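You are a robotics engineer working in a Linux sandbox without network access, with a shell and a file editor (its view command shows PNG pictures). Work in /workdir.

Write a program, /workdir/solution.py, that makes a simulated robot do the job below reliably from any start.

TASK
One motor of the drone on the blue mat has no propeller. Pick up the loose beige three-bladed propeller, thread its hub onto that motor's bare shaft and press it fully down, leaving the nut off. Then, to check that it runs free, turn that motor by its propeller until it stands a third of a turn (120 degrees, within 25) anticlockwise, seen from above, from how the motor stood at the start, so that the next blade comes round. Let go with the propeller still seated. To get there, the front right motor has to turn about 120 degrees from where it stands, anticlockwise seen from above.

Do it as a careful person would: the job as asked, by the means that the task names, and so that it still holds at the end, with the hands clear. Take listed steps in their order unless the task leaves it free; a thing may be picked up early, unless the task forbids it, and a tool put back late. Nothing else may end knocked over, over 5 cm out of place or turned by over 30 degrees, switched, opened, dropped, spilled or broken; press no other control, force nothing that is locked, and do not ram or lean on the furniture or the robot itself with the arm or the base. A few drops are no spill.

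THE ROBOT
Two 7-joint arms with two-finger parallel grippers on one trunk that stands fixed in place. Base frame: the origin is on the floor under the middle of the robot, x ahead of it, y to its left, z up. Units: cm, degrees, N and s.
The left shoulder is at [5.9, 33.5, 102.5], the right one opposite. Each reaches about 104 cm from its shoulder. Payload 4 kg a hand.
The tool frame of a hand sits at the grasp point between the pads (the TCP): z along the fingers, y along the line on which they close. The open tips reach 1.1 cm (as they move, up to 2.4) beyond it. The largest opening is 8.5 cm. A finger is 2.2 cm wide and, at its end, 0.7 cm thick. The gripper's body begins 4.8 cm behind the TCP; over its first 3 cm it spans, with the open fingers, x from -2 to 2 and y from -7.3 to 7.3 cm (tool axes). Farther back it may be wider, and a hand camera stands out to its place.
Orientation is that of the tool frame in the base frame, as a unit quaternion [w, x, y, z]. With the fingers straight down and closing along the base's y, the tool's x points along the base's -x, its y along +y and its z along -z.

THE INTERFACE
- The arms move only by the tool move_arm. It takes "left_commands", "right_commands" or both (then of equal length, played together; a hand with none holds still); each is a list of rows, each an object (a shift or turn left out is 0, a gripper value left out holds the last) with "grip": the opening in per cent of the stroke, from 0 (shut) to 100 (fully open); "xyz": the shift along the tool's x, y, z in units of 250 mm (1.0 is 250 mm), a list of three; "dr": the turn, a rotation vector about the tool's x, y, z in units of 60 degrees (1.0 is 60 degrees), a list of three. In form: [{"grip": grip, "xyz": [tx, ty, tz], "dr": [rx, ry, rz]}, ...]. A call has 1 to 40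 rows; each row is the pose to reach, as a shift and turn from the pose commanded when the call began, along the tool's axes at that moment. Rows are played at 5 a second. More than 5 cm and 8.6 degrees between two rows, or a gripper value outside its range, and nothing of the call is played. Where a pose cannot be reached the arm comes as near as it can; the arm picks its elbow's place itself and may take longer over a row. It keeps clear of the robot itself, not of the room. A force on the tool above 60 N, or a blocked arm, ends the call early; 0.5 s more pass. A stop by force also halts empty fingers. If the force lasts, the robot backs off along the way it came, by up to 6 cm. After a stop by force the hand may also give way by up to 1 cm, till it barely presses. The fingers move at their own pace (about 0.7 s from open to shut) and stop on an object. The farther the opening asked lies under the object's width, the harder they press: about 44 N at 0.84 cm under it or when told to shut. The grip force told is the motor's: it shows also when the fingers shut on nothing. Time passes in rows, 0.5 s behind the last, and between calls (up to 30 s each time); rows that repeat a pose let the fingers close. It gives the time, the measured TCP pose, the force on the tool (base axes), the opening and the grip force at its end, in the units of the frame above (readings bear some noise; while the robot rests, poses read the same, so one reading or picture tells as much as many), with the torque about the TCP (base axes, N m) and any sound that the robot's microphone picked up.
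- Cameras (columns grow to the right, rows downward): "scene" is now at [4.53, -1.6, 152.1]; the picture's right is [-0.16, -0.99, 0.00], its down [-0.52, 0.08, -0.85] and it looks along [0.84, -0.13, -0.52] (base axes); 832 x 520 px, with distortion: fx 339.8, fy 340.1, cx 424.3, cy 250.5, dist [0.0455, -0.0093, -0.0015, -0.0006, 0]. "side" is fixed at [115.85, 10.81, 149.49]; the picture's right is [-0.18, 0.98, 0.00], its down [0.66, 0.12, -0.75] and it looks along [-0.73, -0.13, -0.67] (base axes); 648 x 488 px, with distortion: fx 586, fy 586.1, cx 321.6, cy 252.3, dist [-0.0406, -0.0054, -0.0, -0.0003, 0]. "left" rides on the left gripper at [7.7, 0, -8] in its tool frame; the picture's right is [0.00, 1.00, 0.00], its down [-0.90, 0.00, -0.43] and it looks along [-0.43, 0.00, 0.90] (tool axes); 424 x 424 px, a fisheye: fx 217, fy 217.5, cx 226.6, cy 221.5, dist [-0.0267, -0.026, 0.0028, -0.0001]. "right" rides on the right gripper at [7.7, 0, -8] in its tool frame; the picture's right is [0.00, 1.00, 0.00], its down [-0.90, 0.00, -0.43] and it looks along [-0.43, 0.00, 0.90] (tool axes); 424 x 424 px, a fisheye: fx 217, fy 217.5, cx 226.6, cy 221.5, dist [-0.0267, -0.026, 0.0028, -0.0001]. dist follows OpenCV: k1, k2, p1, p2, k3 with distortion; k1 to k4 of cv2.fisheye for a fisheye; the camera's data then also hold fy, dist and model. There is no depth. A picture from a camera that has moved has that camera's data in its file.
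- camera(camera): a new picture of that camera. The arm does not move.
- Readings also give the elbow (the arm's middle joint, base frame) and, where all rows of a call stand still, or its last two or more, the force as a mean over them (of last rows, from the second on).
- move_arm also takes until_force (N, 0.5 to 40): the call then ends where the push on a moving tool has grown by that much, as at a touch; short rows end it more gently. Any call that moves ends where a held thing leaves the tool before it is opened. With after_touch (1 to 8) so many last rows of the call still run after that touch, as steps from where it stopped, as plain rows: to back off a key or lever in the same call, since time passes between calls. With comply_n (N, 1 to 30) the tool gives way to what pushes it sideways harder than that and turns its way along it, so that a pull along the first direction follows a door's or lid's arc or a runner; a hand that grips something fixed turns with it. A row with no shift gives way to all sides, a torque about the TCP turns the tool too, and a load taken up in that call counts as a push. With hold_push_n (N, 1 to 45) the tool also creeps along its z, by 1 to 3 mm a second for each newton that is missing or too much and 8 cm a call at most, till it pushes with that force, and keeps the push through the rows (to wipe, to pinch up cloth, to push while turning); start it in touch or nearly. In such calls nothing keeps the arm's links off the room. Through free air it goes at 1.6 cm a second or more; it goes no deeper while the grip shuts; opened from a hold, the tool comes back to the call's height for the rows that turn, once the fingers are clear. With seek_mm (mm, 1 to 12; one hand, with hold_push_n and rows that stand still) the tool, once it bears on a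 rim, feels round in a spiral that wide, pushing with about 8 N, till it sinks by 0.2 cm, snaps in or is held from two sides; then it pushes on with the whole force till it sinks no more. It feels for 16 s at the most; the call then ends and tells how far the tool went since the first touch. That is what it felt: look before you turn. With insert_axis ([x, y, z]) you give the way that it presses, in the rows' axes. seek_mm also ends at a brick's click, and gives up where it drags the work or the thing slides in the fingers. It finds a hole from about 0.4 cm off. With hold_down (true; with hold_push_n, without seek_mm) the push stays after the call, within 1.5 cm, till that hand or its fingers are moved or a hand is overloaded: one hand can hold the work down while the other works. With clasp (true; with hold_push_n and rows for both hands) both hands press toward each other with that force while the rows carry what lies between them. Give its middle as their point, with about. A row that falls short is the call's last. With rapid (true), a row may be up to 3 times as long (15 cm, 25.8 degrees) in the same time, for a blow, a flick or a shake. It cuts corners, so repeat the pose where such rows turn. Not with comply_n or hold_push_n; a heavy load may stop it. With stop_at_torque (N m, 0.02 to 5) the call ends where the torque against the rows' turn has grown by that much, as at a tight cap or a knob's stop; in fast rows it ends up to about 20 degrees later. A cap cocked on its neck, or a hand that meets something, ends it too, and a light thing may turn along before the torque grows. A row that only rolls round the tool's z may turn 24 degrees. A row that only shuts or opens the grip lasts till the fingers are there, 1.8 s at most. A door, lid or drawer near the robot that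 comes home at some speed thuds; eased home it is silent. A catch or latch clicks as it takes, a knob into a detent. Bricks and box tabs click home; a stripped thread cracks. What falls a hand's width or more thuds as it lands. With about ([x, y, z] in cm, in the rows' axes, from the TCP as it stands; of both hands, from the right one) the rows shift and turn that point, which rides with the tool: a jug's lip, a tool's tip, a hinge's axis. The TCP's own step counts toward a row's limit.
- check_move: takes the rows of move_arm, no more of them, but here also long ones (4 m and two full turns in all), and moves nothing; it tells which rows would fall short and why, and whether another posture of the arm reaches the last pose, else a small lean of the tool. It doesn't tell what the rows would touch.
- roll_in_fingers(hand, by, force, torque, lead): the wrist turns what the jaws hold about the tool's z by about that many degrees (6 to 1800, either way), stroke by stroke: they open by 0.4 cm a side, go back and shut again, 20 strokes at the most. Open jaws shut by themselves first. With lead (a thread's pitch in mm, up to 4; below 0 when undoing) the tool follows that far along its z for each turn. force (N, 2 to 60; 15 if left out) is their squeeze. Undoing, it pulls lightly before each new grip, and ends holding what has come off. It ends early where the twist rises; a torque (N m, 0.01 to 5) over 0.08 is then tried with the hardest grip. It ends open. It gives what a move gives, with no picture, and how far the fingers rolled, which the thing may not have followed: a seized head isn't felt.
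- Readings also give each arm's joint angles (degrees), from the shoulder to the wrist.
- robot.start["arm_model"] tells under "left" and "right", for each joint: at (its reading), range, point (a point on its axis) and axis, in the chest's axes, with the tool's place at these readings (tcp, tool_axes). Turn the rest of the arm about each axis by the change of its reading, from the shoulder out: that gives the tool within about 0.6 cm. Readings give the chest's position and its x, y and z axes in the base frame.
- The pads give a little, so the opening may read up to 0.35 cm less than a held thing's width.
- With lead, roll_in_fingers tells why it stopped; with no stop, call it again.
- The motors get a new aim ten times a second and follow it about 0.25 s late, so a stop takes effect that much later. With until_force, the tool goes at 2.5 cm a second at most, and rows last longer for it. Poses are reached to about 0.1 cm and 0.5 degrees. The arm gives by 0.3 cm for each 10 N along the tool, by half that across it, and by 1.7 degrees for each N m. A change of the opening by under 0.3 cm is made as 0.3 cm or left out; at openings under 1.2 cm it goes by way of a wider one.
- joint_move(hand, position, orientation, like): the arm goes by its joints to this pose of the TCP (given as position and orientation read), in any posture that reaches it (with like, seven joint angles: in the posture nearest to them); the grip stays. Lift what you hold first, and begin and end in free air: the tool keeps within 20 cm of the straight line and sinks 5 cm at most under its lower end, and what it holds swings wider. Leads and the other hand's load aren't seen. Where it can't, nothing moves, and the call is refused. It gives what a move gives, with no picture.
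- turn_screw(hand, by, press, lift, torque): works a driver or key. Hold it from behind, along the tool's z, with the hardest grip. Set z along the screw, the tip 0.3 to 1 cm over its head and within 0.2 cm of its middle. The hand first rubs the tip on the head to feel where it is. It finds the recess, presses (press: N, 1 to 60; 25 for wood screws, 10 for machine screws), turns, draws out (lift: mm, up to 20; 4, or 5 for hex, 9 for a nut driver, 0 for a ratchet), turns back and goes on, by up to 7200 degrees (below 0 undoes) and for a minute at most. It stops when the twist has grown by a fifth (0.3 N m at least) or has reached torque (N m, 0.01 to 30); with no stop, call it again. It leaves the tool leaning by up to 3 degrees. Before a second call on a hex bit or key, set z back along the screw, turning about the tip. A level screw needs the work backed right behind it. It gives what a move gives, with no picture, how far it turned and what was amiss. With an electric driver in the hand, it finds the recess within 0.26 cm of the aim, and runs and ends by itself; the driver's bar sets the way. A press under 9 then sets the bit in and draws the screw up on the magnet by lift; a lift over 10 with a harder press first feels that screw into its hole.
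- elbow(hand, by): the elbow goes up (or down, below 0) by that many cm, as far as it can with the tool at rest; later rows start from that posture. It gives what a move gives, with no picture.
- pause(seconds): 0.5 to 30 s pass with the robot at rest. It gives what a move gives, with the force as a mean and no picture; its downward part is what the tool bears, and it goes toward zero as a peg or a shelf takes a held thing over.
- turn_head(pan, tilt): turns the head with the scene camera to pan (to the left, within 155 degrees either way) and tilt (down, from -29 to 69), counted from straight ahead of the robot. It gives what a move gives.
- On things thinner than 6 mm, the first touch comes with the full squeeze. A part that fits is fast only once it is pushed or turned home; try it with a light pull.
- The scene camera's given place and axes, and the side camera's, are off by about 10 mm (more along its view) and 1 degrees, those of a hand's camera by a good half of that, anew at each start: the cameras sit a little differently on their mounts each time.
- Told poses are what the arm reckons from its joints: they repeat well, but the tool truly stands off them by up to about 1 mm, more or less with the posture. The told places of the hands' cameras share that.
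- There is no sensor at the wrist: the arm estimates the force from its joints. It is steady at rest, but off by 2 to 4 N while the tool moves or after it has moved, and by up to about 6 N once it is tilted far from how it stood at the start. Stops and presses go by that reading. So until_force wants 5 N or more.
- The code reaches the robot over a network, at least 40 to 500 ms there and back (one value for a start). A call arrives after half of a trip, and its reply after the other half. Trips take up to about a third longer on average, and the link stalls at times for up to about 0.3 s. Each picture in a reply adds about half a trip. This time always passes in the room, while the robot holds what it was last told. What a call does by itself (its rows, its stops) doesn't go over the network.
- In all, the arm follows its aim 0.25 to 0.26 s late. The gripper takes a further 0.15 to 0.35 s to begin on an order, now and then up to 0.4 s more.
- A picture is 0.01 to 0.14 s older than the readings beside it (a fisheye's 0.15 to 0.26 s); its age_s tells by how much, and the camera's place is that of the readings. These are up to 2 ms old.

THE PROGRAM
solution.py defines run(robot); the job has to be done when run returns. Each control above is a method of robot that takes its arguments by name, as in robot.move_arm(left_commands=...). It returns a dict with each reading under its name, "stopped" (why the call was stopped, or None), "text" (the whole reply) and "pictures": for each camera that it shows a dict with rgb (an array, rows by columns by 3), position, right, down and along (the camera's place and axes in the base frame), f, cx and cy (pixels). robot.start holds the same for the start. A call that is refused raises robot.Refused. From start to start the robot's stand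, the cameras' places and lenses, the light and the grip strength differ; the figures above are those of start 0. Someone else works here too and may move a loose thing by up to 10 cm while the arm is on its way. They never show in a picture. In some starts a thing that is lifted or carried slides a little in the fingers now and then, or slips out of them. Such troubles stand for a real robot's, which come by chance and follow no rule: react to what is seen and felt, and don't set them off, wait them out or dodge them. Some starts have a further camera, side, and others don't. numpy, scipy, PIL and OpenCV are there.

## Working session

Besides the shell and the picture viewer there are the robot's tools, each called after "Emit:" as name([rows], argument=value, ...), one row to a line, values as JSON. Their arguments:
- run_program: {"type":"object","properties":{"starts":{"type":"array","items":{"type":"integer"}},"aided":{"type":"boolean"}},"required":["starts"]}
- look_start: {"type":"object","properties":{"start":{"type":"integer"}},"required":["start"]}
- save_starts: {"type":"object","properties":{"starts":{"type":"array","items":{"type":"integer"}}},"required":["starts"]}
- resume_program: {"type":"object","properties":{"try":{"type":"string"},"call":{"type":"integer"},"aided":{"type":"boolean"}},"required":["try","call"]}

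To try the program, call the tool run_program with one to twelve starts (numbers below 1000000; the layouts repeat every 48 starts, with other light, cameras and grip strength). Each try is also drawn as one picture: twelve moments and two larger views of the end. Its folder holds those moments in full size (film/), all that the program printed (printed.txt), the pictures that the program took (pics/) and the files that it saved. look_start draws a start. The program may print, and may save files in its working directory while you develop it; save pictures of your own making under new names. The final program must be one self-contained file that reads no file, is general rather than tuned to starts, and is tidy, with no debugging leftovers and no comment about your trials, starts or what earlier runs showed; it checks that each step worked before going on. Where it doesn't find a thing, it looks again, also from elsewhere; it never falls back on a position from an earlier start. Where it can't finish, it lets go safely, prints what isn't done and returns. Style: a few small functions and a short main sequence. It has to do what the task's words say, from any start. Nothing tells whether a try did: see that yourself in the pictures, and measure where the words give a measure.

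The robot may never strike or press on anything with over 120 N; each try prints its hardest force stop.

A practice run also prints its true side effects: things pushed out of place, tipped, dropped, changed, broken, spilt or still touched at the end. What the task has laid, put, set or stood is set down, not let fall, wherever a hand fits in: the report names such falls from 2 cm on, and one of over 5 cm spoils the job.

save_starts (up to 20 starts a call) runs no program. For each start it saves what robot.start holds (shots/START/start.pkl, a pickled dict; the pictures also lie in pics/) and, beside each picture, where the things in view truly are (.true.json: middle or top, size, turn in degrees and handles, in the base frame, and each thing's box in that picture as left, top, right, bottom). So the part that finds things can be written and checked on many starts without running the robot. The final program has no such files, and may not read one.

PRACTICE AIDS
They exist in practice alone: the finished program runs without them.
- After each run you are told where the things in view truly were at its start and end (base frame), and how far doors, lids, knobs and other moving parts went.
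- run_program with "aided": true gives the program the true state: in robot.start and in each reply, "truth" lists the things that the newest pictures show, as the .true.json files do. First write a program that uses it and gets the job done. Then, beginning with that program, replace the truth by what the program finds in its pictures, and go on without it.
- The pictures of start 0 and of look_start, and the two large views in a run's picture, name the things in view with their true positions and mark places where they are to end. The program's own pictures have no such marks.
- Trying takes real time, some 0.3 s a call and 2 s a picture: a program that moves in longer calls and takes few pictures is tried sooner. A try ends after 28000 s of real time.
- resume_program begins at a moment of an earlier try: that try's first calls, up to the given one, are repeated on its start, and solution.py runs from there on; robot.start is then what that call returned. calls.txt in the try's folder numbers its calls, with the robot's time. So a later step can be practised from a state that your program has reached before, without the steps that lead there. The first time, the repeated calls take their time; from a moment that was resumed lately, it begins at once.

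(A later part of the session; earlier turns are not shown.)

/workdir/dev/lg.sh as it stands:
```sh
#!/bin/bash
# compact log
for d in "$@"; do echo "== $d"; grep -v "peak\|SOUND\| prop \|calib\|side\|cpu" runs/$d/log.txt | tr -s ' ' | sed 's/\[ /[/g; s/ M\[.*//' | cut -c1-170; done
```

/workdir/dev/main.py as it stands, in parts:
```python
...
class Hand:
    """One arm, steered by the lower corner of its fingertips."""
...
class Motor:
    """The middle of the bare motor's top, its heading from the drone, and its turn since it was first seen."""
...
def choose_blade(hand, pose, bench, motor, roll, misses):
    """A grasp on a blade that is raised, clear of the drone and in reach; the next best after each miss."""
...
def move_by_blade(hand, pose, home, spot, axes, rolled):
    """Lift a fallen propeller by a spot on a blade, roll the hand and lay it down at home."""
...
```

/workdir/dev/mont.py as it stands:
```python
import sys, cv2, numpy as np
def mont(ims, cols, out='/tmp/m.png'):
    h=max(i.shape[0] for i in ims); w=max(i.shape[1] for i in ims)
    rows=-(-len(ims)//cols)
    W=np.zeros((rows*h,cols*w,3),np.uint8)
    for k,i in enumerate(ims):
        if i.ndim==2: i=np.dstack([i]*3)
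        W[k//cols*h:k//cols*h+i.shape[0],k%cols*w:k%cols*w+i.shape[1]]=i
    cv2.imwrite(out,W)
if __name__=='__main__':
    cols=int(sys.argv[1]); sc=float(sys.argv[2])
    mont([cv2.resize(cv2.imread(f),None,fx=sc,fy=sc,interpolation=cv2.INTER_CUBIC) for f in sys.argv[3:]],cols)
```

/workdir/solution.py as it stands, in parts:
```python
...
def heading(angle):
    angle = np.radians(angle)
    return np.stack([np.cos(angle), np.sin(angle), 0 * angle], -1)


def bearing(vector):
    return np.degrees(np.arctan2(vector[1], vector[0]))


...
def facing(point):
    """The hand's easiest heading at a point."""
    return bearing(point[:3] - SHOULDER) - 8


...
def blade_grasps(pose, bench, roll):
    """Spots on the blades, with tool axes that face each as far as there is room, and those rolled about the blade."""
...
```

Emit:
run_program(starts=[30,31,32,33,34,35,36,37,38,39])

```text
start 30: the program ran to its end; ended at 280 s after 175 calls; force stops 0; side effects: none; picture: runs/031_start30/film.png
truly, at the start (base frame, cm): front right motor middle [80.3, -8.0, 83.1], turned to -0.0 degrees (shut 0.0, open 360.0); propeller middle [67.3, 4.5, 80.4], turned -90.0 degrees; printed camera mount middle [74.5, 12.0, 81.2], turned -90.0 degrees; circuit board middle [75.0, 19.0, 80.6], turned -90.0 degrees; circuit board middle [75.0, 24.0, 80.6], turned -82.0 degrees
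truly, at the end (base frame, cm): front right motor middle [80.3, -8.0, 83.1], turned to 115.5 degrees (shut 0.0, open 360.0); propeller middle [80.3, -6.6, 84.2], turned 10.0 degrees; front battery strap middle [89.1, -17.3, 86.5], turned to -0.0 degrees (shut -12.0, open 35.0); rear battery strap middle [91.7, -16.7, 86.5], turned to 0.0 degrees (shut -12.0, open 35.0); racing drone middle [86.8, -17.2, 85.3], turned 117.0 degrees; propeller middle [94.7, -7.6, 84.2], turned -90.0 degrees; rear right motor middle [93.9, -8.3, 83.1], turned to -0.0 degrees (shut 0.0, open 360.0); solder reel middle [84.5, 12.0, 84.3], turned to -0.0 degrees (shut 0.0, open 360.0); propeller nut middle [79.8, -26.1, 84.8], turned -90.0 degrees; propeller middle [79.6, -27.5, 84.2], turned -90.0 degrees; printed camera mount middle [74.5, 12.0, 81.2], turned -90.0 degrees; front left motor middle [79.8, -26.1, 83.1], turned to -0.0 degrees (shut 0.0, open 360.0); solder dispenser middle [83.6, 12.0, 82.9], turned -90.0 degrees; silicone work mat middle [89.8, -17.5, 80.8], turned -90.0 degrees; propeller nut middle [93.4, -26.4, 84.8], turned -90.0 degrees; propeller middle [92.7, -25.6, 84.2], turned -90.0 degrees
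truly, parts that move: front right motor turns from 0 (shut) to 360 (open) degrees: -0 at the start, -0 to 115.5 on the way, 115.5 at the end; front left motor turns from 0 (shut) to 360 (open) degrees: -0 at the start, -0 to -0 on the way, -0 at the end; solder reel turns from 0 (shut) to 360 (open) degrees: -0 at the start, -0 to -0 on the way, -0 at the end; front battery strap turns from -12 (shut) to 35 (open) degrees: -0 at the start, -0 to -0 on the way, -0 at the end; rear battery strap turns from -12 (shut) to 35 (open) degrees: 0 at the start, 0 to 0 on the way, 0 at the end; rear right motor turns from 0 (shut) to 360 (open) degrees: -0 at the start, -0 to -0 on the way, -0 at the end; rear left motor turns from 0 (shut) to 360 (open) degrees: -0 at the start, -0 to -0 on the way, -0 at the end; inner screw box lid turns from 0 (shut) to 150 (open) degrees: -0 at the start, -0 to -0 on the way, -0 at the end
Done: the propeller is seated and the motor has turned by 115 degrees.

start 31: the program ran to its end; ended at 172 s after 82 calls; force stops 0; side effects: none; picture: runs/031_start31/film.png
truly, at the start (base frame, cm): front right motor middle [80.3, -3.0, 83.1], turned to -0.0 degrees (shut 0.0, open 360.0); propeller middle [67.3, 9.5, 80.4], turned -90.0 degrees; printed camera mount middle [74.5, 17.0, 81.2], turned -90.0 degrees; circuit board middle [75.0, 24.0, 80.6], turned -90.0 degrees; circuit board middle [75.0, 29.0, 80.6], turned -82.0 degrees
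truly, at the end (base frame, cm): front right motor middle [80.3, -3.0, 83.1], turned to 118.7 degrees (shut 0.0, open 360.0); propeller middle [80.0, -1.7, 84.2], turned 20.0 degrees; front battery strap middle [89.1, -12.3, 86.5], turned to -0.0 degrees (shut -12.0, open 35.0); rear battery strap middle [91.6, -11.7, 86.5], turned to 0.0 degrees (shut -12.0, open 35.0); racing drone middle [86.8, -12.2, 85.3], turned 117.0 degrees; propeller middle [94.7, -2.6, 84.2], turned -90.0 degrees; rear right motor middle [93.9, -3.3, 83.1], turned to -0.0 degrees (shut 0.0, open 360.0); solder reel middle [84.5, 17.0, 84.3], turned to -0.0 degrees (shut 0.0, open 360.0); propeller nut middle [79.8, -21.1, 84.8], turned -90.0 degrees; propeller middle [79.6, -22.5, 84.2], turned -90.0 degrees; printed camera mount middle [74.5, 17.0, 81.2], turned -90.0 degrees; front left motor middle [79.8, -21.1, 83.1], turned to -0.0 degrees (shut 0.0, open 360.0); solder dispenser middle [83.6, 17.0, 82.9], turned -90.0 degrees; silicone work mat middle [89.8, -12.5, 80.8], turned -90.0 degrees; propeller nut middle [93.4, -21.4, 84.8], turned -90.0 degrees; propeller middle [92.7, -20.6, 84.2], turned -90.0 degrees
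truly, parts that move: front right motor turns from 0 (shut) to 360 (open) degrees: -0 at the start, -0 to 118.7 on the way, 118.7 at the end; front left motor turns from 0 (shut) to 360 (open) degrees: -0 at the start, -0 to -0 on the way, -0 at the end; front battery strap turns from -12 (shut) to 35 (open) degrees: -0 at the start, -0 to -0 on the way, -0 at the end; solder reel turns from 0 (shut) to 360 (open) degrees: -0 at the start, -0 to -0 on the way, -0 at the end; rear battery strap turns from -12 (shut) to 35 (open) degrees: 0 at the start, 0 to 0 on the way, 0 at the end; rear right motor turns from 0 (shut) to 360 (open) degrees: -0 at the start, -0 to -0 on the way, -0 at the end; rear left motor turns from 0 (shut) to 360 (open) degrees: -0 at the start, -0 to -0 on the way, -0 at the end; inner screw box lid turns from 0 (shut) to 150 (open) degrees: -0 at the start, -0 to -0 on the way, -0 at the end
Done: the propeller is seated and the motor has turned by 118 degrees.

start 32: the program ran to its end; ended at 154 s after 83 calls; force stops 0; side effects: none; picture: runs/031_start32/film.png
truly, at the start (base frame, cm): front right motor middle [75.3, -3.0, 83.1], turned to -0.0 degrees (shut 0.0, open 360.0); propeller middle [62.3, 9.5, 80.4], turned -90.0 degrees; propeller nut middle [74.8, -21.1, 84.8], turned -90.0 degrees; propeller middle [74.6, -22.5, 84.2], turned -90.0 degrees; printed camera mount middle [69.5, 17.0, 81.2], turned -90.0 degrees; front left motor middle [74.8, -21.1, 83.1], turned to -0.0 degrees (shut 0.0, open 360.0)
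truly, at the end (base frame, cm): front right motor middle [75.3, -3.0, 83.1], turned to 121.2 degrees (shut 0.0, open 360.0); propeller middle [75.1, -1.7, 84.2], turned 18.0 degrees; front battery strap middle [84.1, -12.3, 86.5], turned to -0.0 degrees (shut -12.0, open 35.0); rear battery strap middle [86.7, -11.7, 86.5], turned to 0.0 degrees (shut -12.0, open 35.0); racing drone middle [81.8, -12.2, 85.3], turned 117.0 degrees; propeller middle [89.7, -2.6, 84.2], turned -90.0 degrees; rear right motor middle [88.9, -3.3, 83.1], turned to -0.0 degrees (shut 0.0, open 360.0); solder reel middle [79.5, 17.0, 84.3], turned to -0.0 degrees (shut 0.0, open 360.0); propeller nut middle [74.8, -21.1, 84.8], turned -90.0 degrees; propeller middle [74.6, -22.5, 84.2], turned -90.0 degrees; printed camera mount middle [69.5, 17.0, 81.2], turned -90.0 degrees; front left motor middle [74.8, -21.1, 83.1], turned to -0.0 degrees (shut 0.0, open 360.0); solder dispenser middle [78.6, 17.0, 82.9], turned -90.0 degrees; silicone work mat middle [84.8, -12.5, 80.8], turned -90.0 degrees; propeller nut middle [88.4, -21.4, 84.8], turned -90.0 degrees; propeller middle [87.7, -20.6, 84.2], turned -90.0 degrees
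truly, parts that move: front right motor turns from 0 (shut) to 360 (open) degrees: -0 at the start, -0 to 121.2 on the way, 121.2 at the end; front left motor turns from 0 (shut) to 360 (open) degrees: -0 at the start, -0 to -0 on the way, -0 at the end; front battery strap turns from -12 (shut) to 35 (open) degrees: -0 at the start, -0 to -0 on the way, -0 at the end; rear battery strap turns from -12 (shut) to 35 (open) degrees: 0 at the start, 0 to 0 on the way, 0 at the end; solder reel turns from 0 (shut) to 360 (open) degrees: -0 at the start, -0 to -0 on the way, -0 at the end; rear right motor turns from 0 (shut) to 360 (open) degrees: -0 at the start, -0 to -0 on the way, -0 at the end; rear left motor turns from 0 (shut) to 360 (open) degrees: -0 at the start, -0 to -0 on the way, -0 at the end; inner screw box lid turns from 0 (shut) to 150 (open) degrees: -0 at the start, -0 to -0 on the way, -0 at the end
Done: the propeller is seated and the motor has turned by 122 degrees.

start 33: the program ran to its end; ended at 148 s after 82 calls; force stops 0; side effects: none; picture: runs/031_start33/film.png
truly, at the start (base frame, cm): front right motor middle [75.3, -13.0, 83.1], turned to -0.0 degrees (shut 0.0, open 360.0); propeller middle [62.3, -0.5, 80.4], turned -90.0 degrees; brass insert middle [69.5, 7.0, 82.2], slid to 0.0 (shut 0.0, open 0.5); circuit board middle [70.0, 14.0, 80.6], turned -90.0 degrees; circuit board middle [70.0, 19.0, 80.6], turned -82.0 degrees; printed camera mount middle [69.5, 7.0, 81.2], turned -90.0 degrees; battery pack middle [71.0, 35.0, 82.4], turned -90.0 degrees
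truly, at the end (base frame, cm): front right motor middle [75.3, -13.0, 83.1], turned to 119.4 degrees (shut 0.0, open 360.0); propeller middle [75.2, -11.6, 84.2], turned 12.0 degrees; front battery strap middle [84.1, -22.3, 86.5], turned to -0.0 degrees (shut -12.0, open 35.0); rear battery strap middle [86.6, -21.7, 86.5], turned to 0.0 degrees (shut -12.0, open 35.0); propeller nut middle [88.9, -13.3, 84.8], turned -90.0 degrees; racing drone middle [81.8, -22.2, 85.3], turned 117.0 degrees; propeller middle [89.7, -12.6, 84.2], turned -90.0 degrees; rear right motor middle [88.9, -13.3, 83.1], turned to -0.0 degrees (shut 0.0, open 360.0); solder reel middle [79.5, 7.0, 84.3], turned to -0.0 degrees (shut 0.0, open 360.0); brass insert middle [69.5, 7.0, 82.2], slid to 0.0 (shut 0.0, open 0.5); propeller nut middle [74.8, -31.1, 84.8], turned -90.0 degrees; propeller middle [74.6, -32.5, 84.2], turned -90.0 degrees; printed camera mount middle [69.5, 7.0, 81.2], turned -90.0 degrees; solder dispenser middle [78.6, 7.0, 82.9], turned -90.0 degrees; front left motor middle [74.8, -31.1, 83.1], turned to -0.0 degrees (shut 0.0, open 360.0); silicone work mat middle [84.7, -22.5, 80.8], turned -90.0 degrees
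truly, parts that move: front right motor turns from 0 (shut) to 360 (open) degrees: -0 at the start, -0.1 to 119.4 on the way, 119.4 at the end; brass insert slides from 0 (shut) to 5 (open) mm: 0 at the start, 0 to 0 on the way, 0 at the end; front left motor turns from 0 (shut) to 360 (open) degrees: -0 at the start, -0 to -0 on the way, -0 at the end; front battery strap turns from -12 (shut) to 35 (open) degrees: -0 at the start, -0 to -0 on the way, -0 at the end; rear battery strap turns from -12 (shut) to 35 (open) degrees: 0 at the start, 0 to 0 on the way, 0 at the end; solder reel turns from 0 (shut) to 360 (open) degrees: -0 at the start, -0 to -0 on the way, -0 at the end; rear right motor turns from 0 (shut) to 360 (open) degrees: -0 at the start, -0 to -0 on the way, -0 at the end; rear left motor turns from 0 (shut) to 360 (open) degrees: -0 at the start, -0 to -0 on the way, 0 at the end
Done: the propeller is seated and the motor has turned by 120 degrees.

start 34: the program ran to its end; ended at 155 s after 93 calls; force stops 0; side effects: none; picture: runs/031_start34/film.png
truly, at the start (base frame, cm): front right motor middle [75.3, -8.0, 83.1], turned to -0.0 degrees (shut 0.0, open 360.0); propeller middle [62.3, 4.5, 80.4], turned -90.0 degrees
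truly, at the end (base frame, cm): front right motor middle [75.3, -8.0, 83.1], turned to 121.1 degrees (shut 0.0, open 360.0); propeller middle [75.1, -6.6, 84.2], turned 18.0 degrees; front battery strap middle [84.1, -17.3, 86.5], turned to -0.1 degrees (shut -12.0, open 35.0); rear battery strap middle [86.6, -16.7, 86.5], turned to 0.0 degrees (shut -12.0, open 35.0); racing drone middle [81.8, -17.2, 85.3], turned 117.0 degrees; propeller middle [89.7, -7.6, 84.2], turned -90.0 degrees; rear right motor middle [88.9, -8.3, 83.1], turned to 0.0 degrees (shut 0.0, open 360.0); solder reel middle [79.5, 12.0, 84.3], turned to -0.0 degrees (shut 0.0, open 360.0); propeller nut middle [74.8, -26.1, 84.8], turned -90.0 degrees; propeller middle [74.6, -27.5, 84.2], turned -90.0 degrees; printed camera mount middle [69.5, 12.0, 81.2], turned -90.0 degrees; front left motor middle [74.8, -26.1, 83.1], turned to 0.0 degrees (shut 0.0, open 360.0); solder dispenser middle [78.6, 12.0, 82.9], turned -90.0 degrees; silicone work mat middle [84.8, -17.5, 80.8], turned -90.0 degrees; propeller middle [87.7, -25.5, 84.2], turned -90.0 degrees; circuit board middle [70.0, 19.0, 80.6], turned -90.0 degrees
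truly, parts that move: front right motor turns from 0 (shut) to 360 (open) degrees: -0 at the start, -1.7 to 121.1 on the way, 121.1 at the end; front left motor turns from 0 (shut) to 360 (open) degrees: -0 at the start, -0 to -0 on the way, 0 at the end; front battery strap turns from -12 (shut) to 35 (open) degrees: -0 at the start, -0.1 to -0 on the way, -0.1 at the end; rear battery strap turns from -12 (shut) to 35 (open) degrees: 0 at the start, 0 to 0 on the way, 0 at the end; solder reel turns from 0 (shut) to 360 (open) degrees: -0 at the start, -0 to -0 on the way, -0 at the end; rear right motor turns from 0 (shut) to 360 (open) degrees: -0 at the start, -0 to -0 on the way, 0 at the end; rear left motor turns from 0 (shut) to 360 (open) degrees: -0 at the start, -0 to -0 on the way, -0 at the end; inner screw box lid turns from 0 (shut) to 150 (open) degrees: -0 at the start, -0 to -0 on the way, -0 at the end
Done: the propeller is seated and the motor has turned by 121 degrees.

start 35: the program ran to its end; ended at 153 s after 84 calls; force stops 0; side effects: none; picture: runs/031_start35/film.png
truly, at the start (base frame, cm): front right motor middle [80.3, -3.0, 83.1], turned to -0.0 degrees (shut 0.0, open 360.0)
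truly, at the end (base frame, cm): front right motor middle [80.1, -3.0, 83.1], turned to 118.4 degrees (shut 0.0, open 360.0); propeller middle [80.0, -1.7, 84.2], turned 13.0 degrees; front battery strap middle [89.0, -12.2, 86.5], turned to -0.1 degrees (shut -12.0, open 35.0); rear battery strap middle [91.6, -11.6, 86.5], turned to 0.0 degrees (shut -12.0, open 35.0); racing drone middle [86.7, -12.2, 85.3], turned 117.0 degrees; propeller nut middle [93.7, -3.3, 84.8], turned -90.0 degrees; propeller middle [94.6, -2.5, 84.2], turned -90.0 degrees; rear right motor middle [93.7, -3.3, 83.1], turned to 0.0 degrees (shut 0.0, open 360.0); solder reel middle [84.5, 17.0, 84.3], turned to -0.0 degrees (shut 0.0, open 360.0); propeller nut middle [79.8, -21.1, 84.8], turned -90.0 degrees; propeller middle [79.6, -22.5, 84.2], turned -90.0 degrees; printed camera mount middle [74.5, 17.0, 81.2], turned -90.0 degrees; front left motor middle [79.8, -21.1, 83.1], turned to -0.0 degrees (shut 0.0, open 360.0); solder dispenser middle [83.6, 17.0, 82.9], turned -90.0 degrees; silicone work mat middle [89.8, -12.5, 80.8], turned -90.0 degrees; propeller nut middle [98.7, 0.8, 81.0], turned -90.0 degrees
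truly, parts that move: front right motor turns from 0 (shut) to 360 (open) degrees: -0 at the start, -0 to 118.4 on the way, 118.4 at the end; front left motor turns from 0 (shut) to 360 (open) degrees: -0 at the start, -0 to -0 on the way, -0 at the end; front battery strap turns from -12 (shut) to 35 (open) degrees: -0 at the start, -0.1 to -0 on the way, -0.1 at the end; solder reel turns from 0 (shut) to 360 (open) degrees: -0 at the start, -0 to -0 on the way, -0 at the end; rear battery strap turns from -12 (shut) to 35 (open) degrees: 0 at the start, 0 to 0 on the way, 0 at the end; rear right motor turns from 0 (shut) to 360 (open) degrees: -0 at the start, -0 to -0 on the way, 0 at the end; rear left motor turns from 0 (shut) to 360 (open) degrees: -0 at the start, -0 to -0 on the way, -0 at the end; inner screw box lid turns from 0 (shut) to 150 (open) degrees: -0 at the start, -0 to -0 on the way, -0 at the end
Done: the propeller is seated and the motor has turned by 119 degrees.

start 36: the program ran to its end; ended at 273 s after 179 calls; force stops 0; side effects: none; picture: runs/031_start36/film.png
truly, at the start (base frame, cm): front right motor middle [75.3, -3.0, 83.1], turned to -0.0 degrees (shut 0.0, open 360.0); propeller middle [62.3, 9.5, 80.4], turned -90.0 degrees; printed camera mount middle [69.5, 17.0, 81.2], turned -90.0 degrees; propeller middle [74.6, -22.5, 84.2], turned -90.0 degrees; circuit board middle [70.0, 24.0, 80.6], turned -90.0 degrees; front left motor middle [74.8, -21.1, 83.1], turned to -0.0 degrees (shut 0.0, open 360.0); circuit board middle [70.0, 29.0, 80.6], turned -82.0 degrees
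truly, at the end (base frame, cm): front right motor middle [75.2, -3.0, 83.1], turned to 118.3 degrees (shut 0.0, open 360.0); propeller middle [75.1, -1.6, 84.2], turned 16.0 degrees; front battery strap middle [84.1, -12.3, 86.5], turned to -0.1 degrees (shut -12.0, open 35.0); rear battery strap middle [86.6, -11.7, 86.5], turned to 0.0 degrees (shut -12.0, open 35.0); racing drone middle [81.8, -12.2, 85.3], turned 117.0 degrees; propeller nut middle [88.8, -3.3, 84.8], turned -90.0 degrees; propeller middle [89.7, -2.6, 84.2], turned -90.0 degrees; rear right motor middle [88.8, -3.3, 83.1], turned to -0.0 degrees (shut 0.0, open 360.0); solder reel middle [79.5, 17.0, 84.3], turned to -0.0 degrees (shut 0.0, open 360.0); propeller nut middle [74.8, -21.1, 84.8], turned -90.0 degrees; propeller middle [74.6, -22.5, 84.2], turned -90.0 degrees; printed camera mount middle [69.5, 17.0, 81.2], turned -90.0 degrees; front left motor middle [74.8, -21.1, 83.1], turned to -0.0 degrees (shut 0.0, open 360.0); solder dispenser middle [78.6, 17.0, 82.9], turned -90.0 degrees; silicone work mat middle [84.8, -12.5, 80.8], turned -90.0 degrees; propeller nut middle [88.4, -21.4, 84.8], turned -90.0 degrees
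truly, parts that move: front right motor turns from 0 (shut) to 360 (open) degrees: -0 at the start, -4.3 to 118.3 on the way, 118.3 at the end; front left motor turns from 0 (shut) to 360 (open) degrees: -0 at the start, -0 to -0 on the way, -0 at the end; front battery strap turns from -12 (shut) to 35 (open) degrees: -0 at the start, -0.1 to -0 on the way, -0.1 at the end; rear battery strap turns from -12 (shut) to 35 (open) degrees: 0 at the start, 0 to 0 on the way, 0 at the end; solder reel turns from 0 (shut) to 360 (open) degrees: -0 at the start, -0 to -0 on the way, -0 at the end; rear right motor turns from 0 (shut) to 360 (open) degrees: -0 at the start, -0 to -0 on the way, -0 at the end; rear left motor turns from 0 (shut) to 360 (open) degrees: -0 at the start, -0 to -0 on the way, -0 at the end; inner screw box lid turns from 0 (shut) to 150 (open) degrees: -0 at the start, -0 to -0 on the way, -0 at the end
Done: the propeller is seated and the motor has turned by 119 degrees.

start 37: the program ran to its end; ended at 158 s after 91 calls; force stops 0; side effects: none; picture: runs/031_start37/film.png
truly, at the start (base frame, cm): front right motor middle [75.3, -13.0, 83.1], turned to -0.0 degrees (shut 0.0, open 360.0); propeller middle [62.3, -0.5, 80.4], turned -90.0 degrees; propeller nut middle [74.8, -31.1, 84.8], turned -90.0 degrees
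truly, at the end (base frame, cm): front right motor middle [75.2, -13.0, 83.1], turned to 116.5 degrees (shut 0.0, open 360.0); propeller middle [75.3, -11.7, 84.2], turned 4.0 degrees; front battery strap middle [84.1, -22.3, 86.5], turned to -0.1 degrees (shut -12.0, open 35.0); rear battery strap middle [86.6, -21.7, 86.5], turned to 0.0 degrees (shut -12.0, open 35.0); propeller nut middle [88.8, -13.3, 84.8], turned -90.0 degrees; racing drone middle [81.8, -22.2, 85.3], turned 117.0 degrees; propeller middle [89.7, -12.6, 84.2], turned -90.0 degrees; rear right motor middle [88.8, -13.3, 83.1], turned to -0.0 degrees (shut 0.0, open 360.0); solder reel middle [79.5, 7.0, 84.3], turned to -0.0 degrees (shut 0.0, open 360.0); brass insert middle [69.5, 7.0, 82.2], slid to 0.0 (shut 0.0, open 0.5); propeller nut middle [74.8, -31.1, 84.8], turned -90.0 degrees; propeller middle [74.6, -32.5, 84.2], turned -90.0 degrees; printed camera mount middle [69.5, 7.0, 81.2], turned -90.0 degrees; front left motor middle [74.8, -31.1, 83.1], turned to -0.0 degrees (shut 0.0, open 360.0); solder dispenser middle [78.6, 7.0, 82.9], turned -90.0 degrees; silicone work mat middle [84.7, -22.5, 80.8], turned -90.0 degrees
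truly, parts that move: front right motor turns from 0 (shut) to 360 (open) degrees: -0 at the start, -0 to 116.5 on the way, 116.5 at the end; front left motor turns from 0 (shut) to 360 (open) degrees: -0 at the start, -0 to -0 on the way, -0 at the end; brass insert slides from 0 (shut) to 5 (open) mm: 0 at the start, 0 to 0 on the way, 0 at the end; front battery strap turns from -12 (shut) to 35 (open) degrees: -0 at the start, -0.1 to -0 on the way, -0.1 at the end; rear battery strap turns from -12 (shut) to 35 (open) degrees: 0 at the start, 0 to 0 on the way, 0 at the end; solder reel turns from 0 (shut) to 360 (open) degrees: -0 at the start, -0 to -0 on the way, -0 at the end; rear right motor turns from 0 (shut) to 360 (open) degrees: -0 at the start, -0 to -0 on the way, -0 at the end; rear left motor turns from 0 (shut) to 360 (open) degrees: -0 at the start, -0 to -0 on the way, -0 at the end
Done: the propeller is seated and the motor has turned by 118 degrees.

start 38: the program ran to its end; ended at 150 s after 82 calls; force stops 0; side effects: none; picture: runs/031_start38/film.png
truly, at the start (base frame, cm): front right motor middle [75.3, -8.0, 83.1], turned to -0.0 degrees (shut 0.0, open 360.0); propeller middle [62.3, 4.5, 80.4], turned -90.0 degrees
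truly, at the end (base frame, cm): front right motor middle [75.3, -8.0, 83.1], turned to 122.2 degrees (shut 0.0, open 360.0); propeller middle [75.2, -6.6, 84.2], turned 14.0 degrees; front battery strap middle [84.1, -17.3, 86.5], turned to -0.1 degrees (shut -12.0, open 35.0); rear battery strap middle [86.7, -16.7, 86.5], turned to 0.0 degrees (shut -12.0, open 35.0); racing drone middle [81.8, -17.2, 85.3], turned 117.0 degrees; propeller nut middle [88.9, -8.3, 84.8], turned -90.0 degrees; propeller middle [89.7, -7.6, 84.2], turned -90.0 degrees; rear right motor middle [88.9, -8.3, 83.1], turned to -0.0 degrees (shut 0.0, open 360.0); solder reel middle [79.5, 12.0, 84.3], turned to -0.0 degrees (shut 0.0, open 360.0); propeller nut middle [74.8, -26.1, 84.8], turned -90.0 degrees; propeller middle [74.6, -27.5, 84.2], turned -90.0 degrees; printed camera mount middle [69.5, 12.0, 81.2], turned -90.0 degrees; front left motor middle [74.8, -26.1, 83.1], turned to -0.0 degrees (shut 0.0, open 360.0); solder dispenser middle [78.6, 12.0, 82.9], turned -90.0 degrees; silicone work mat middle [84.7, -17.5, 80.8], turned -90.0 degrees; propeller nut middle [93.7, -4.2, 81.0], turned -90.0 degrees
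truly, parts that move: front right motor turns from 0 (shut) to 360 (open) degrees: -0 at the start, -0 to 122.2 on the way, 122.2 at the end; front left motor turns from 0 (shut) to 360 (open) degrees: -0 at the start, -0 to -0 on the way, -0 at the end; front battery strap turns from -12 (shut) to 35 (open) degrees: -0 at the start, -0.1 to -0 on the way, -0.1 at the end; rear battery strap turns from -12 (shut) to 35 (open) degrees: 0 at the start, 0 to 0 on the way, 0 at the end; solder reel turns from 0 (shut) to 360 (open) degrees: -0 at the start, -0 to -0 on the way, -0 at the end; rear right motor turns from 0 (shut) to 360 (open) degrees: -0 at the start, -0 to -0 on the way, -0 at the end; rear left motor turns from 0 (shut) to 360 (open) degrees: -0 at the start, -0 to -0 on the way, 0 at the end; brass insert slides from 0 (shut) to 5 (open) mm: 0 at the start, 0 to 0 on the way, 0 at the end
Done: the propeller is seated and the motor has turned by 123 degrees.

start 39: the program ran to its end; ended at 130 s after 82 calls; force stops 0; side effects: none; picture: runs/031_start39/film.png
truly, at the start (base frame, cm): front right motor middle [75.3, -3.0, 83.1], turned to -0.0 degrees (shut 0.0, open 360.0); propeller middle [62.3, 9.5, 80.4], turned -90.0 degrees; printed camera mount middle [69.5, 17.0, 81.2], turned -90.0 degrees; circuit board middle [70.0, 24.0, 80.6], turned -90.0 degrees; circuit board middle [70.0, 29.0, 80.6], turned -82.0 degrees
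truly, at the end (base frame, cm): front right motor middle [75.3, -3.0, 83.1], turned to 118.2 degrees (shut 0.0, open 360.0); propeller middle [75.1, -1.6, 84.2], turned 17.0 degrees; front battery strap middle [84.1, -12.3, 86.5], turned to -0.0 degrees (shut -12.0, open 35.0); rear battery strap middle [86.7, -11.7, 86.5], turned to 0.0 degrees (shut -12.0, open 35.0); racing drone middle [81.8, -12.2, 85.3], turned 117.0 degrees; propeller middle [89.7, -2.6, 84.2], turned -90.0 degrees; rear right motor middle [88.9, -3.3, 83.1], turned to 0.0 degrees (shut 0.0, open 360.0); solder reel middle [79.5, 17.0, 84.3], turned to -0.0 degrees (shut 0.0, open 360.0); propeller nut middle [74.8, -21.1, 84.8], turned -90.0 degrees; propeller middle [74.6, -22.5, 84.2], turned -90.0 degrees; printed camera mount middle [69.5, 17.0, 81.2], turned -90.0 degrees; front left motor middle [74.8, -21.1, 83.1], turned to -0.0 degrees (shut 0.0, open 360.0); solder dispenser middle [78.6, 17.0, 82.9], turned -90.0 degrees; silicone work mat middle [84.8, -12.5, 80.8], turned -90.0 degrees; propeller nut middle [88.4, -21.4, 84.8], turned -90.0 degrees; propeller middle [87.7, -20.6, 84.2], turned -90.0 degrees
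truly, parts that move: front right motor turns from 0 (shut) to 360 (open) degrees: -0 at the start, -0 to 118.2 on the way, 118.2 at the end; front left motor turns from 0 (shut) to 360 (open) degrees: -0 at the start, -0 to -0 on the way, -0 at the end; front battery strap turns from -12 (shut) to 35 (open) degrees: -0 at the start, -0 to -0 on the way, -0 at the end; rear battery strap turns from -12 (shut) to 35 (open) degrees: 0 at the start, 0 to 0 on the way, 0 at the end; solder reel turns from 0 (shut) to 360 (open) degrees: -0 at the start, -0 to -0 on the way, -0 at the end; rear right motor turns from 0 (shut) to 360 (open) degrees: -0 at the start, -0 to -0 on the way, 0 at the end; rear left motor turns from 0 (shut) to 360 (open) degrees: -0 at the start, -0 to -0 on the way, -0 at the end; inner screw box lid turns from 0 (shut) to 150 (open) degrees: -0 at the start, -0 to -0 on the way, -0 at the end
Done: the propeller is seated and the motor has turned by 119 degrees.
```

```bash
cd /workdir; dev/lg.sh 031_start30 031_start36 031_start34 031_start37; grep -h "SOUND" runs/031_start3[06]/log.txt | cut -c1-150
```

```text
== 031_start30
41s#10 motor 0.71 [80.21 -7.95 83.54 39.98] 
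55s#15 close 58.23 0.84 63.86 [65.87 4.82 80.3 2.75 -2.14 1.12] 
62s#15 touch [0.48 0.2 -0.37] 79.93 touch F[0.8 -1.1 0.2] 
67s#15 gripped 1.2 [-0.09 0.01 -0.24] 
71s#15 STOP ght hand): the held thing left the tool; the commanded pose is now the measured one [76.99 -10.44 86.96] 
71s#15 SHORT [77.45 -11.12 87.04] [76.99 -10.44 86.96] [11.9 46.6 -13.8 77.1 33.1 25.3 -32.7] 
73s#17 motor 0.46 [80.25 -7.96 83.52 39.91] 
73s#17 set down 0.0 [78.76 -3.98 87.03] 
92s#23 fallen 47.84 [-5.87 1.25 -1.56] [-7.87 -24.2 -1.26] 24.23 
106s#23 blade 23.13 [2.74 -0.33 1.18] [0.26 -0.38 -0.89] [-1.18 0.95 9.1 ] None 
109s#23 pinched 0.0 [-1.17 0.91 9.1 ] 
111s#23 set down 0.0 [75.72 -5.14 91.15] 
138s#29 fallen 47.89 [-5.89 1.34 -1.5 ] [-8.03 -27.09 4.86] 27.49 
157s#29 blade 23.19 [-1.07 2.75 -0.55] [0.02 -0.02 -1. ] [0.12 0.13 0.72] touch F[-2.2 -1.3 1.9] 
160s#29 pinched 1.44 [0.13 0.13 0.74] 
178s#29 set down 1.44 [65.21 6.62 80.3 ] 
201s#34 close 59.79 0.85 62.16 [66.02 4.82 80.34 -8.19 -1.69 0.37] 
208s#34 touch [0.51 0.14 -0.41] 79.93 touch F[0.8 -1.4 1.4] 
213s#34 gripped 1.2 [-0.12 0.02 -0.32] 
219s#36 motor 0.79 [80.19 -7.93 83.69 39.96] 
219s#36 in hand 1.2 66.98 [-0.38 -0.01 0.25] -23.35 -1.11 
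230s#36 lowered [[0, -5], [1, 2]] [0.01 0.01 0.99] 1.2 None 
240s#38 on motor 44.39 [0. 0.02 0.65] [106.72 0.33 0.39] 0.79 39.81 
250s#38 pressed [0.08 0.04 0.71] 0.91 touch F[0.5 -0.1 2.1] 1 
258s#40 on motor 45.28 [0.01 -0.04 0.51] [114.41 -0.21 0.2 ] 0.82 -12.19 
258s#40 to go 112.16 
271s#40 pushed 69.41 112.16 None 
277s#42 on motor 43.73 [0.06 0.02 0.6 ] [102.22 0.5 0.97] 0.67 34.81 
277s#42 to go 5.16 
== 031_start36
40s#10 motor 0.68 [75.26 -3.01 83.57 39.68] 
54s#15 close 55.35 0.86 60.46 [60.96 9.73 80.31 2.62 -1.26 0.33] 
61s#15 touch [0.46 0.21 -0.3 ] 80.01 touch F[-0.1 -0.6 6.1] 
66s#15 gripped 1.2 [-0.08 -0.01 -0.09] 
72s#17 motor 0.7 [75.26 -2.98 83.55 39.64] 
72s#17 in hand 1.2 62.21 [-0.18 -0. 0.25] -27.16 4.11 
75s#17 STOP ght hand): the held thing left the tool; the commanded pose is now the measured one [75.45 -2.98 86.64] 
75s#17 lowered [[-4, 2], [-5, 3]] [0.05 -0.04 3.34] 0.0 stopped in row 1 (right hand): the held thing left the tool; 
76s#17 set down 0.0 [75.4 -2.99 87.09] 
84s#19 on motor 24.16 [0.19 -0.25 1.83] [73.87 -28.63 34.71] 0.24 54.5 
88s#21 on motor 14.42 [-0.05 -0.36 1.41] [91.89 14.58 18.86] 0.28 49.31 
132s#39 fallen 39.92 [0.14 -0.19 1.99] [-32.8 42.16 12.45] 43.63 
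151s#39 blade 43.35 [-2.62 -1.35 0.57] [0.31 0.63 -0.72] [0.03 -0.09 -0.01] None 
153s#39 pinched 1.37 [0.02 0. 0.09] 
165s#39 set down 0.29 [59.84 9.25 82.93] 
190s#44 close 55.19 0.88 62.93 [60.38 9.64 80.4 -36.51 0.3 0.35] 
197s#44 touch [0.49 -0.1 -0.38] 80.02 touch F[0.3 -1.4 5.7] 
202s#44 gripped 1.23 [-0.11 -0.01 -0.15] 
208s#46 motor 0.72 [75.22 -2.99 83.55 39.78] 
208s#46 in hand 1.2 59.16 [-0.21 -0.05 0.25] -25.35 3.47 
224s#46 lowered [[1, 2], [-3, 2], [-6, 0], [2, 0]] [-0. -0.02 1.02] 1.2 None 
233s#48 on motor 40.57 [-0.02 0.03 0.67] [110.09 -0.09 0.75] 0.76 39.97 
242s#48 pressed [-0. 0.09 0.95] 0.8 touch F[-1.1 0.5 6.8] 1 
251s#50 on motor 40.95 [0. -0.03 0.61] [105.96 0.32 0.64] 0.78 36.38 
251s#50 to go 123.31 
264s#50 pushed 60.96 123.31 None 
270s#52 on motor 42.16 [0.02 -0.04 0.66] [108.54 -0.18 0.08] 0.75 38.75 
270s#52 to go 0.93 
== 031_start34
43s#10 motor 0.68 [75.21 -7.96 83.48 40. ] 
57s#15 close 60.99 0.84 65.74 [60.91 4.76 80.26 2.84 -2.54 0.41] 
63s#15 touch [0.47 0.21 -0.21] 80.05 touch F[-0.6 2.9 1.2] 
68s#15 gripped 1.24 [-0.05 -0.02 -0.06] 
74s#17 motor 0.72 [75.24 -7.95 83.56 40.03] 
74s#17 in hand 1.24 66.56 [-0.28 -0.07 0.25] -20.05 2.87 
84s#17 lowered [[-2, 3], [-1, 2]] [0.04 -0.03 2.1 ] 1.24 touch F[0.5 2.3 0.6] 
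88s#19 motor 0.73 [75.24 -7.94 83.44 40.01] 
88s#19 in hand 1.24 64.51 [-0.27 -0.05 0.25] -20.75 2.26 
106s#19 lowered [[2, 2], [-7, 0], [2, -5], [2, 4], [0, -2]] [-0.01 -0.04 1.09] 1.24 None 
116s#21 on motor 47.29 [-0.06 0.01 0.81] [109.62 0.09 0.37] 0.71 40.28 
124s#21 pressed [0.03 -0.09 1.06] 0.84 touch F[-0.1 1.3 2.9] 1 
133s#23 on motor 44.93 [0.03 -0.01 0.68] [110.8 0. 0.1] 0.74 41.84 
133s#23 to go 118.15 
147s#23 pushed 65.8 118.15 None 
153s#25 on motor 45.05 [0.02 0.01 0.6 ] [110.78 -0.04 0.06] 0.66 41.25 
153s#25 to go -1.25 
== 031_start37
43s#10 motor 0.64 [75.06 -13.11 83.49 39.57] 
58s#15 close 45.24 0.87 49.05 [60.75 -0.4 80.39 2.56 -1.7 0.02] 
66s#15 touch [0.42 0.21 -0.42] 79.97 touch F[2.6 -1.6 1.7] 
70s#15 gripped 1.24 [-0.05 0.04 -0.24] 
77s#17 motor 0.67 [75.05 -13.09 83.5 40.03] 
77s#17 in hand 1.2 44.79 [-0.36 -0.06 0.25] -26.65 3.39 
92s#17 lowered [[4, 6], [4, -1], [-2, -2], [-5, 0], [-1, -1]] [-0.03 0.01 2.4 ] 1.2 touch F[2.8 -0.4 1.1] 
96s#19 motor 0.66 [75.03 -13.1 83.55 39.98] 
96s#19 in hand 1.2 49.62 [-0.41 -0.07 0.25] -26.43 3.27 
108s#19 lowered [[2, 0], [1, 0]] [-0.03 -0.03 1.03] 1.2 None 
118s#21 on motor 31.33 [-0.08 0.01 0.79] [101.78 0.4 0.05] 0.76 42.31 
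128s#21 pressed [0.07 0.02 0.76] 1.16 touch F[3.6 -0.7 2.4] 1 
137s#23 on motor 32.13 [0.01 -0.05 0.54] [110.58 -0.48 -0.56] 0.68 -8.31 
137s#23 to go 107.88 
149s#23 pushed 65.58 107.88 None 
156s#25 on motor 32.79 [-0. 0.02 0.56] [96.17 -0.21 -0.71] 0.69 37.38 
156s#25 to go 2.19 
250s#38 SOUND heard: snap 
242s#48 SOUND heard: snap 
```

```bash
cd /workdir; grep -n "" runs/031_start30/calls.txt | sed -n 52,90p | cut -c1-260; python3 dev/vw.py 031_start30 18 20 21 22 23 27
```

```text
52:52 81.1 s move_arm
53:53 81.2 s camera
54:54 82.9 s move_arm
55:55 83.0 s camera
56:56 86.6 s move_arm
57:57 86.7 s camera
58:58 88.4 s move_arm
59:59 88.5 s camera
60:60 90.6 s move_arm
61:61 90.7 s camera
62:62 92.3 s move_arm
63:63 92.5 s camera
64:64 96.2 s check_move
65:65 96.3 s check_move
66:66 96.4 s check_move
67:67 96.5 s check_move
68:68 96.6 s check_move
69:69 96.8 s check_move
70:70 96.9 s check_move
71:71 97.0 s check_move
72:72 98.8 s move_arm
73:73 102.0 s move_arm
74:74 103.0 s move_arm
75:75 106.4 s move_arm
76:76 107.2 s move_arm
77:77 109.0 s move_arm
78:78 111.1 s move_arm
79:79 112.9 s move_arm
80:80 113.9 s move_arm
81:81 115.5 s move_arm
82:82 117.2 s move_arm
83:83 124.0 s joint_move
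84:84 126.2 s move_arm
85:85 126.4 s camera
86:86 128.1 s move_arm
87:87 128.2 s camera
88:88 131.9 s move_arm
89:89 131.9 s camera
90:90 133.6 s move_arm
```

View /tmp/m.png

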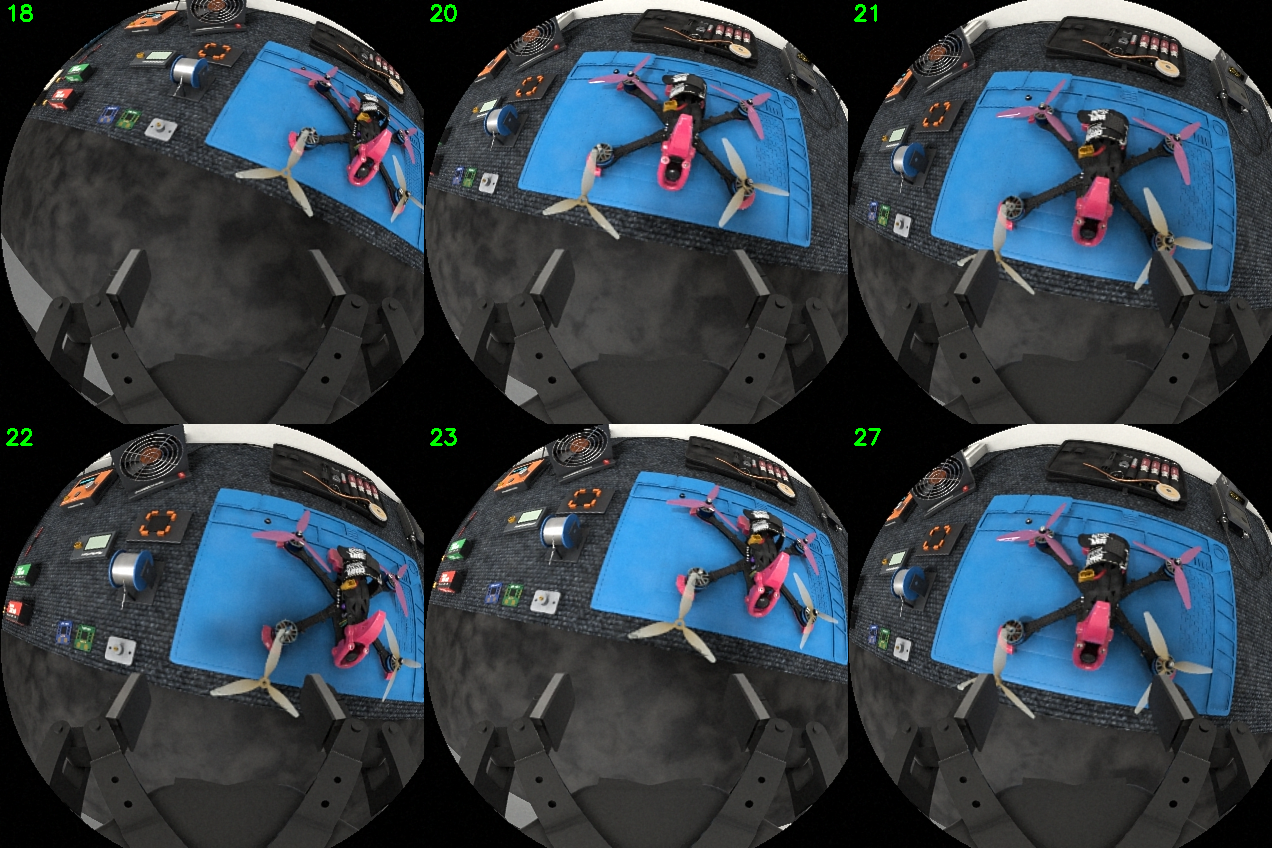

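```bash
cd /workdir; (cat dev/main.py dev/dbg.py; cat <<'EOF'

def run(robot):
    hand = Hand(robot, 'right')
    motor = Motor(np.array([80.25,-7.96,83.52,40]), 125.)
    pose = np.r_[motor.top + [-5.87, 1.25, -1.56], -7.87, -23.2, -1.26]; home = np.array([65.87,4.82,80.3])
    rd = Hand.read
    def read(self, r):
        rd(self, r); print(self.tip, np.array(r['right_joint angles']), np.array(r['right_force']), (r['stopped'] or '')[:90], [l[:200] for l in r['text'].split('\n') if 'short' in l or 'reach' in l])
    Hand.read = read
    g = choose_blade(hand, pose, 80.3, motor, 0, 0); print(g[0], g[1])
    move_by_blade(hand, pose, home, *g)
EOF
) > solution.py; grep side runs/031_start30/log.txt
```

```text
41s#10 side 148.35 
```

Emit:
resume_program(try="031_start30", call=62)

```text
start 30: the program ran to its end; ended at 137 s after 26 calls; force stops 0; side effects: none; picture: runs/032_start30/film.png
truly, at the start (base frame, cm): front right motor middle [80.3, -8.0, 83.1], turned to -0.0 degrees (shut 0.0, open 360.0); propeller middle [67.3, 4.5, 80.4], turned -90.0 degrees; printed camera mount middle [74.5, 12.0, 81.2], turned -90.0 degrees; circuit board middle [75.0, 19.0, 80.6], turned -90.0 degrees; circuit board middle [75.0, 24.0, 80.6], turned -82.0 degrees
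truly, at the end (base frame, cm): front right motor middle [80.3, -8.0, 83.1], turned to 1.5 degrees (shut 0.0, open 360.0); front battery strap middle [89.1, -17.3, 86.5], turned to -0.0 degrees (shut -12.0, open 35.0); racing drone middle [86.8, -17.2, 85.3], turned 117.0 degrees; propeller nut middle [79.8, -26.1, 84.8], turned -90.0 degrees; propeller middle [67.8, 3.2, 80.4], turned -121.0 degrees; propeller middle [79.6, -27.5, 84.2], turned -90.0 degrees; rear battery strap middle [91.7, -16.7, 86.5], turned to 0.0 degrees (shut -12.0, open 35.0); front left motor middle [79.8, -26.1, 83.1], turned to -0.0 degrees (shut 0.0, open 360.0); propeller middle [94.7, -7.6, 84.2], turned -90.0 degrees; rear right motor middle [93.9, -8.4, 83.1], turned to -0.0 degrees (shut 0.0, open 360.0); silicone work mat middle [89.7, -17.5, 80.8], turned -90.0 degrees; printed camera mount middle [74.5, 12.0, 81.2], turned -90.0 degrees; solder reel middle [84.5, 12.0, 84.3], turned to -0.0 degrees (shut 0.0, open 360.0); solder dispenser middle [83.6, 12.0, 82.9], turned -90.0 degrees; propeller nut middle [93.4, -26.4, 84.9], turned -90.0 degrees; propeller middle [92.7, -25.6, 84.2], turned -90.0 degrees
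truly, parts that move: front right motor turns from 0 (shut) to 360 (open) degrees: -0 at the start, -0 to 1.5 on the way, 1.5 at the end; front left motor turns from 0 (shut) to 360 (open) degrees: -0 at the start, -0 to -0 on the way, -0 at the end; solder reel turns from 0 (shut) to 360 (open) degrees: -0 at the start, -0 to -0 on the way, -0 at the end; front battery strap turns from -12 (shut) to 35 (open) degrees: -0 at the start, -0 to -0 on the way, -0 at the end; rear battery strap turns from -12 (shut) to 35 (open) degrees: 0 at the start, 0 to 0 on the way, 0 at the end; rear right motor turns from 0 (shut) to 360 (open) degrees: -0 at the start, -0 to -0 on the way, -0 at the end; rear left motor turns from 0 (shut) to 360 (open) degrees: -0 at the start, -0 to -0 on the way, -0 at the end; inner screw box lid turns from 0 (shut) to 150 (open) degrees: -0 at the start, -0 to -0 on the way, -0 at the end
[72.64 -9.09 81.42] [[-0.58 -0.81  0.06]
 [-0.79  0.58  0.22]
 [-0.22  0.08 -0.97]]
[73.14 -8.77 97.28] [ 12.3  36.5 -17.6  76.4  28.8  36.3 -30. ] [ 1.9 -0.3  0.7]  []
[73.09 -8.75 87.82] [  14.4   57.9    1.8   40.9  -13.6   75.7 -136.4] [ 0.   0.4 -0.7]  []
[73.16 -8.73 83.9 ] [  13.6   58.8   -0.4   46.4  -12.2   68.5 -136. ] [ 0.3 -0.4  0.1]  []
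[73.33 -8.04 81.01] [  14.1   61.4   -0.4   46.2  -12.7   66.4 -135.8] [ 0.4 -2.1  1.9] stopped in row 23 (right hand): the force on the tool changed by as much as was asked; the []
[73.34 -8.05 81.01] [  14.    61.4   -0.4   46.2  -12.7   66.4 -135.8] [ 0.3 -1.8  1.3]  []
[73.3  -8.1  81.75] [  13.8   61.    -0.6   45.8  -12.8   67.4 -135.5] [-3.5 -2.1  8.3]  []
[73.3  -8.02 89.63] [  14.5   57.9    0.6   37.8  -12.6   78.3 -138.2] [ 0.2 -0.3 -0.4]  []
[64.75  3.57 89.58] [  27.2   50.4    1.7   53.5  -12.4   67.9 -148.2] [0.6 0.  0.1]  []
[64.72  3.54 90.31] [  27.2   50.     1.8   52.9  -12.4   68.9 -148.4] [ 0.5  0.2 -0.7]  []
[64.82  3.51 90.26] [  27.1   50.2    1.8   52.6  -12.4   69.  -148.4] [ 0.3  0.3 -0.8]  []
[64.73  3.57 83.29] [  27.2   53.6    1.6   58.8  -13.4   59.6 -146.3] [-1.   0.6 -1.1]  []
[64.81  3.59 81.8 ] [  26.2   54.4   -0.3   60.4  -12.4   56.7 -146.4] [-0.3  0.   1.7] stopped in row 14 (right hand): the force on the tool changed by as much as was asked; the []
[64.84  3.58 81.85] [  26.3   54.6   -0.2   59.6  -12.1   57.5 -146.2] [-0.5  0.1  0.8]  []
[64.81  3.58 81.83] [  26.4   54.6   -0.2   59.7  -12.1   57.4 -146.2] [-0.8  0.3 -0.8]  []
[64.77  3.96 81.83] [  26.7   54.8   -0.1   59.2  -12.1   57.7 -146.5] [-0.4  0.   0.1]  []
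[64.87  3.89 84.4 ] [  26.8   53.2    0.3   57.6  -12.1   60.8 -147. ] [-0.5  1.   0. ]  []
[64.82  3.94 97.18] [  27.4   48.8    1.9   42.7  -12.    79.9 -150.5] [ 0.2 -0.1 -0.3]  []
[73.18 -8.76 97.19] [ 12.2  36.5 -17.8  76.6  29.2  36.  -30.3] [ 1.6 -1.   0. ]  []
```

```bash
cd /workdir; sed -i 's/40\]), 125\.)/40]), 148.35)/; s/g = choose_blade(hand, pose, 80.3, motor, 0, 0); print(g\[0\], g\[1\])/g = min(blade_grasps(pose, 80.3, 0), key=lambda g: np.linalg.norm(g[0]-pose[:3]-[2.74,-.33,1.18]) + .01*(g[1][:,0] @ heading(facing(g[0])))); print(g[0], g[1], hand.reaches(*g[:2]))/' solution.py; tail -4 solution.py; python3 - <<'EOF'
import sys; sys.path[:0]=['/workdir/dev']
from vw import *
top=np.array([80.25,-7.96,83.52]); pose=np.r_[top + [-5.87, 1.25, -1.56], -7.87, -23.2, -1.26]
for g in S.blade_grasps(pose,80.3,0):
    a=g[1]; print(g[0]-pose[:3], 'x',a[:,0], 'z',a[:,2], round(float(a[:,0]@S.heading(S.facing(g[0]))),2), round(S.bearing(-a[:,0])))
EOF
```

```text
        rd(self, r); print(self.tip, np.array(r['right_joint angles']), np.array(r['right_force']), (r['stopped'] or '')[:90], [l[:200] for l in r['text'].split('\n') if 'short' in l or 'reach' in l])
    Hand.read = read
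    g = min(blade_grasps(pose, 80.3, 0), key=lambda g: np.linalg.norm(g[0]-pose[:3]-[2.74,-.33,1.18]) + .01*(g[1][:,0] @ heading(facing(g[0])))); print(g[0], g[1], hand.reaches(*g[:2]))
    move_by_blade(hand, pose, home, *g)
[ 2.73 -0.38  1.18] x [-0.92  0.15 -0.35] z [ 0.25 -0.46 -0.85] -0.87 -9
[ 3.64 -0.5   1.58] x [-0.92  0.14 -0.38] z [ 0.25 -0.53 -0.81] -0.87 -9
[-0.99  2.76 -0.64] x [ 0.35 -0.94  0.02] z [ 0.07 -0.   -1.  ] 0.08 110
[-0.99  2.76 -0.64] x [-0.35  0.94 -0.02] z [ 0.07 -0.   -1.  ] -0.08 -70
[-1.32  3.68 -0.86] x [ 0.34 -0.94  0.02] z [ 0.02 -0.01 -1.  ] 0.06 110
[-1.32  3.68 -0.86] x [-0.34  0.94 -0.02] z [ 0.02 -0.01 -1.  ] -0.06 -70
[-1.74 -2.38 -0.54] x [-0.58 -0.79 -0.22] z [ 0.06  0.22 -0.97] -0.73 54
[-2.32 -3.17 -0.72] x [-0.58 -0.79 -0.21] z [ 0.08  0.19 -0.98] -0.73 54
```

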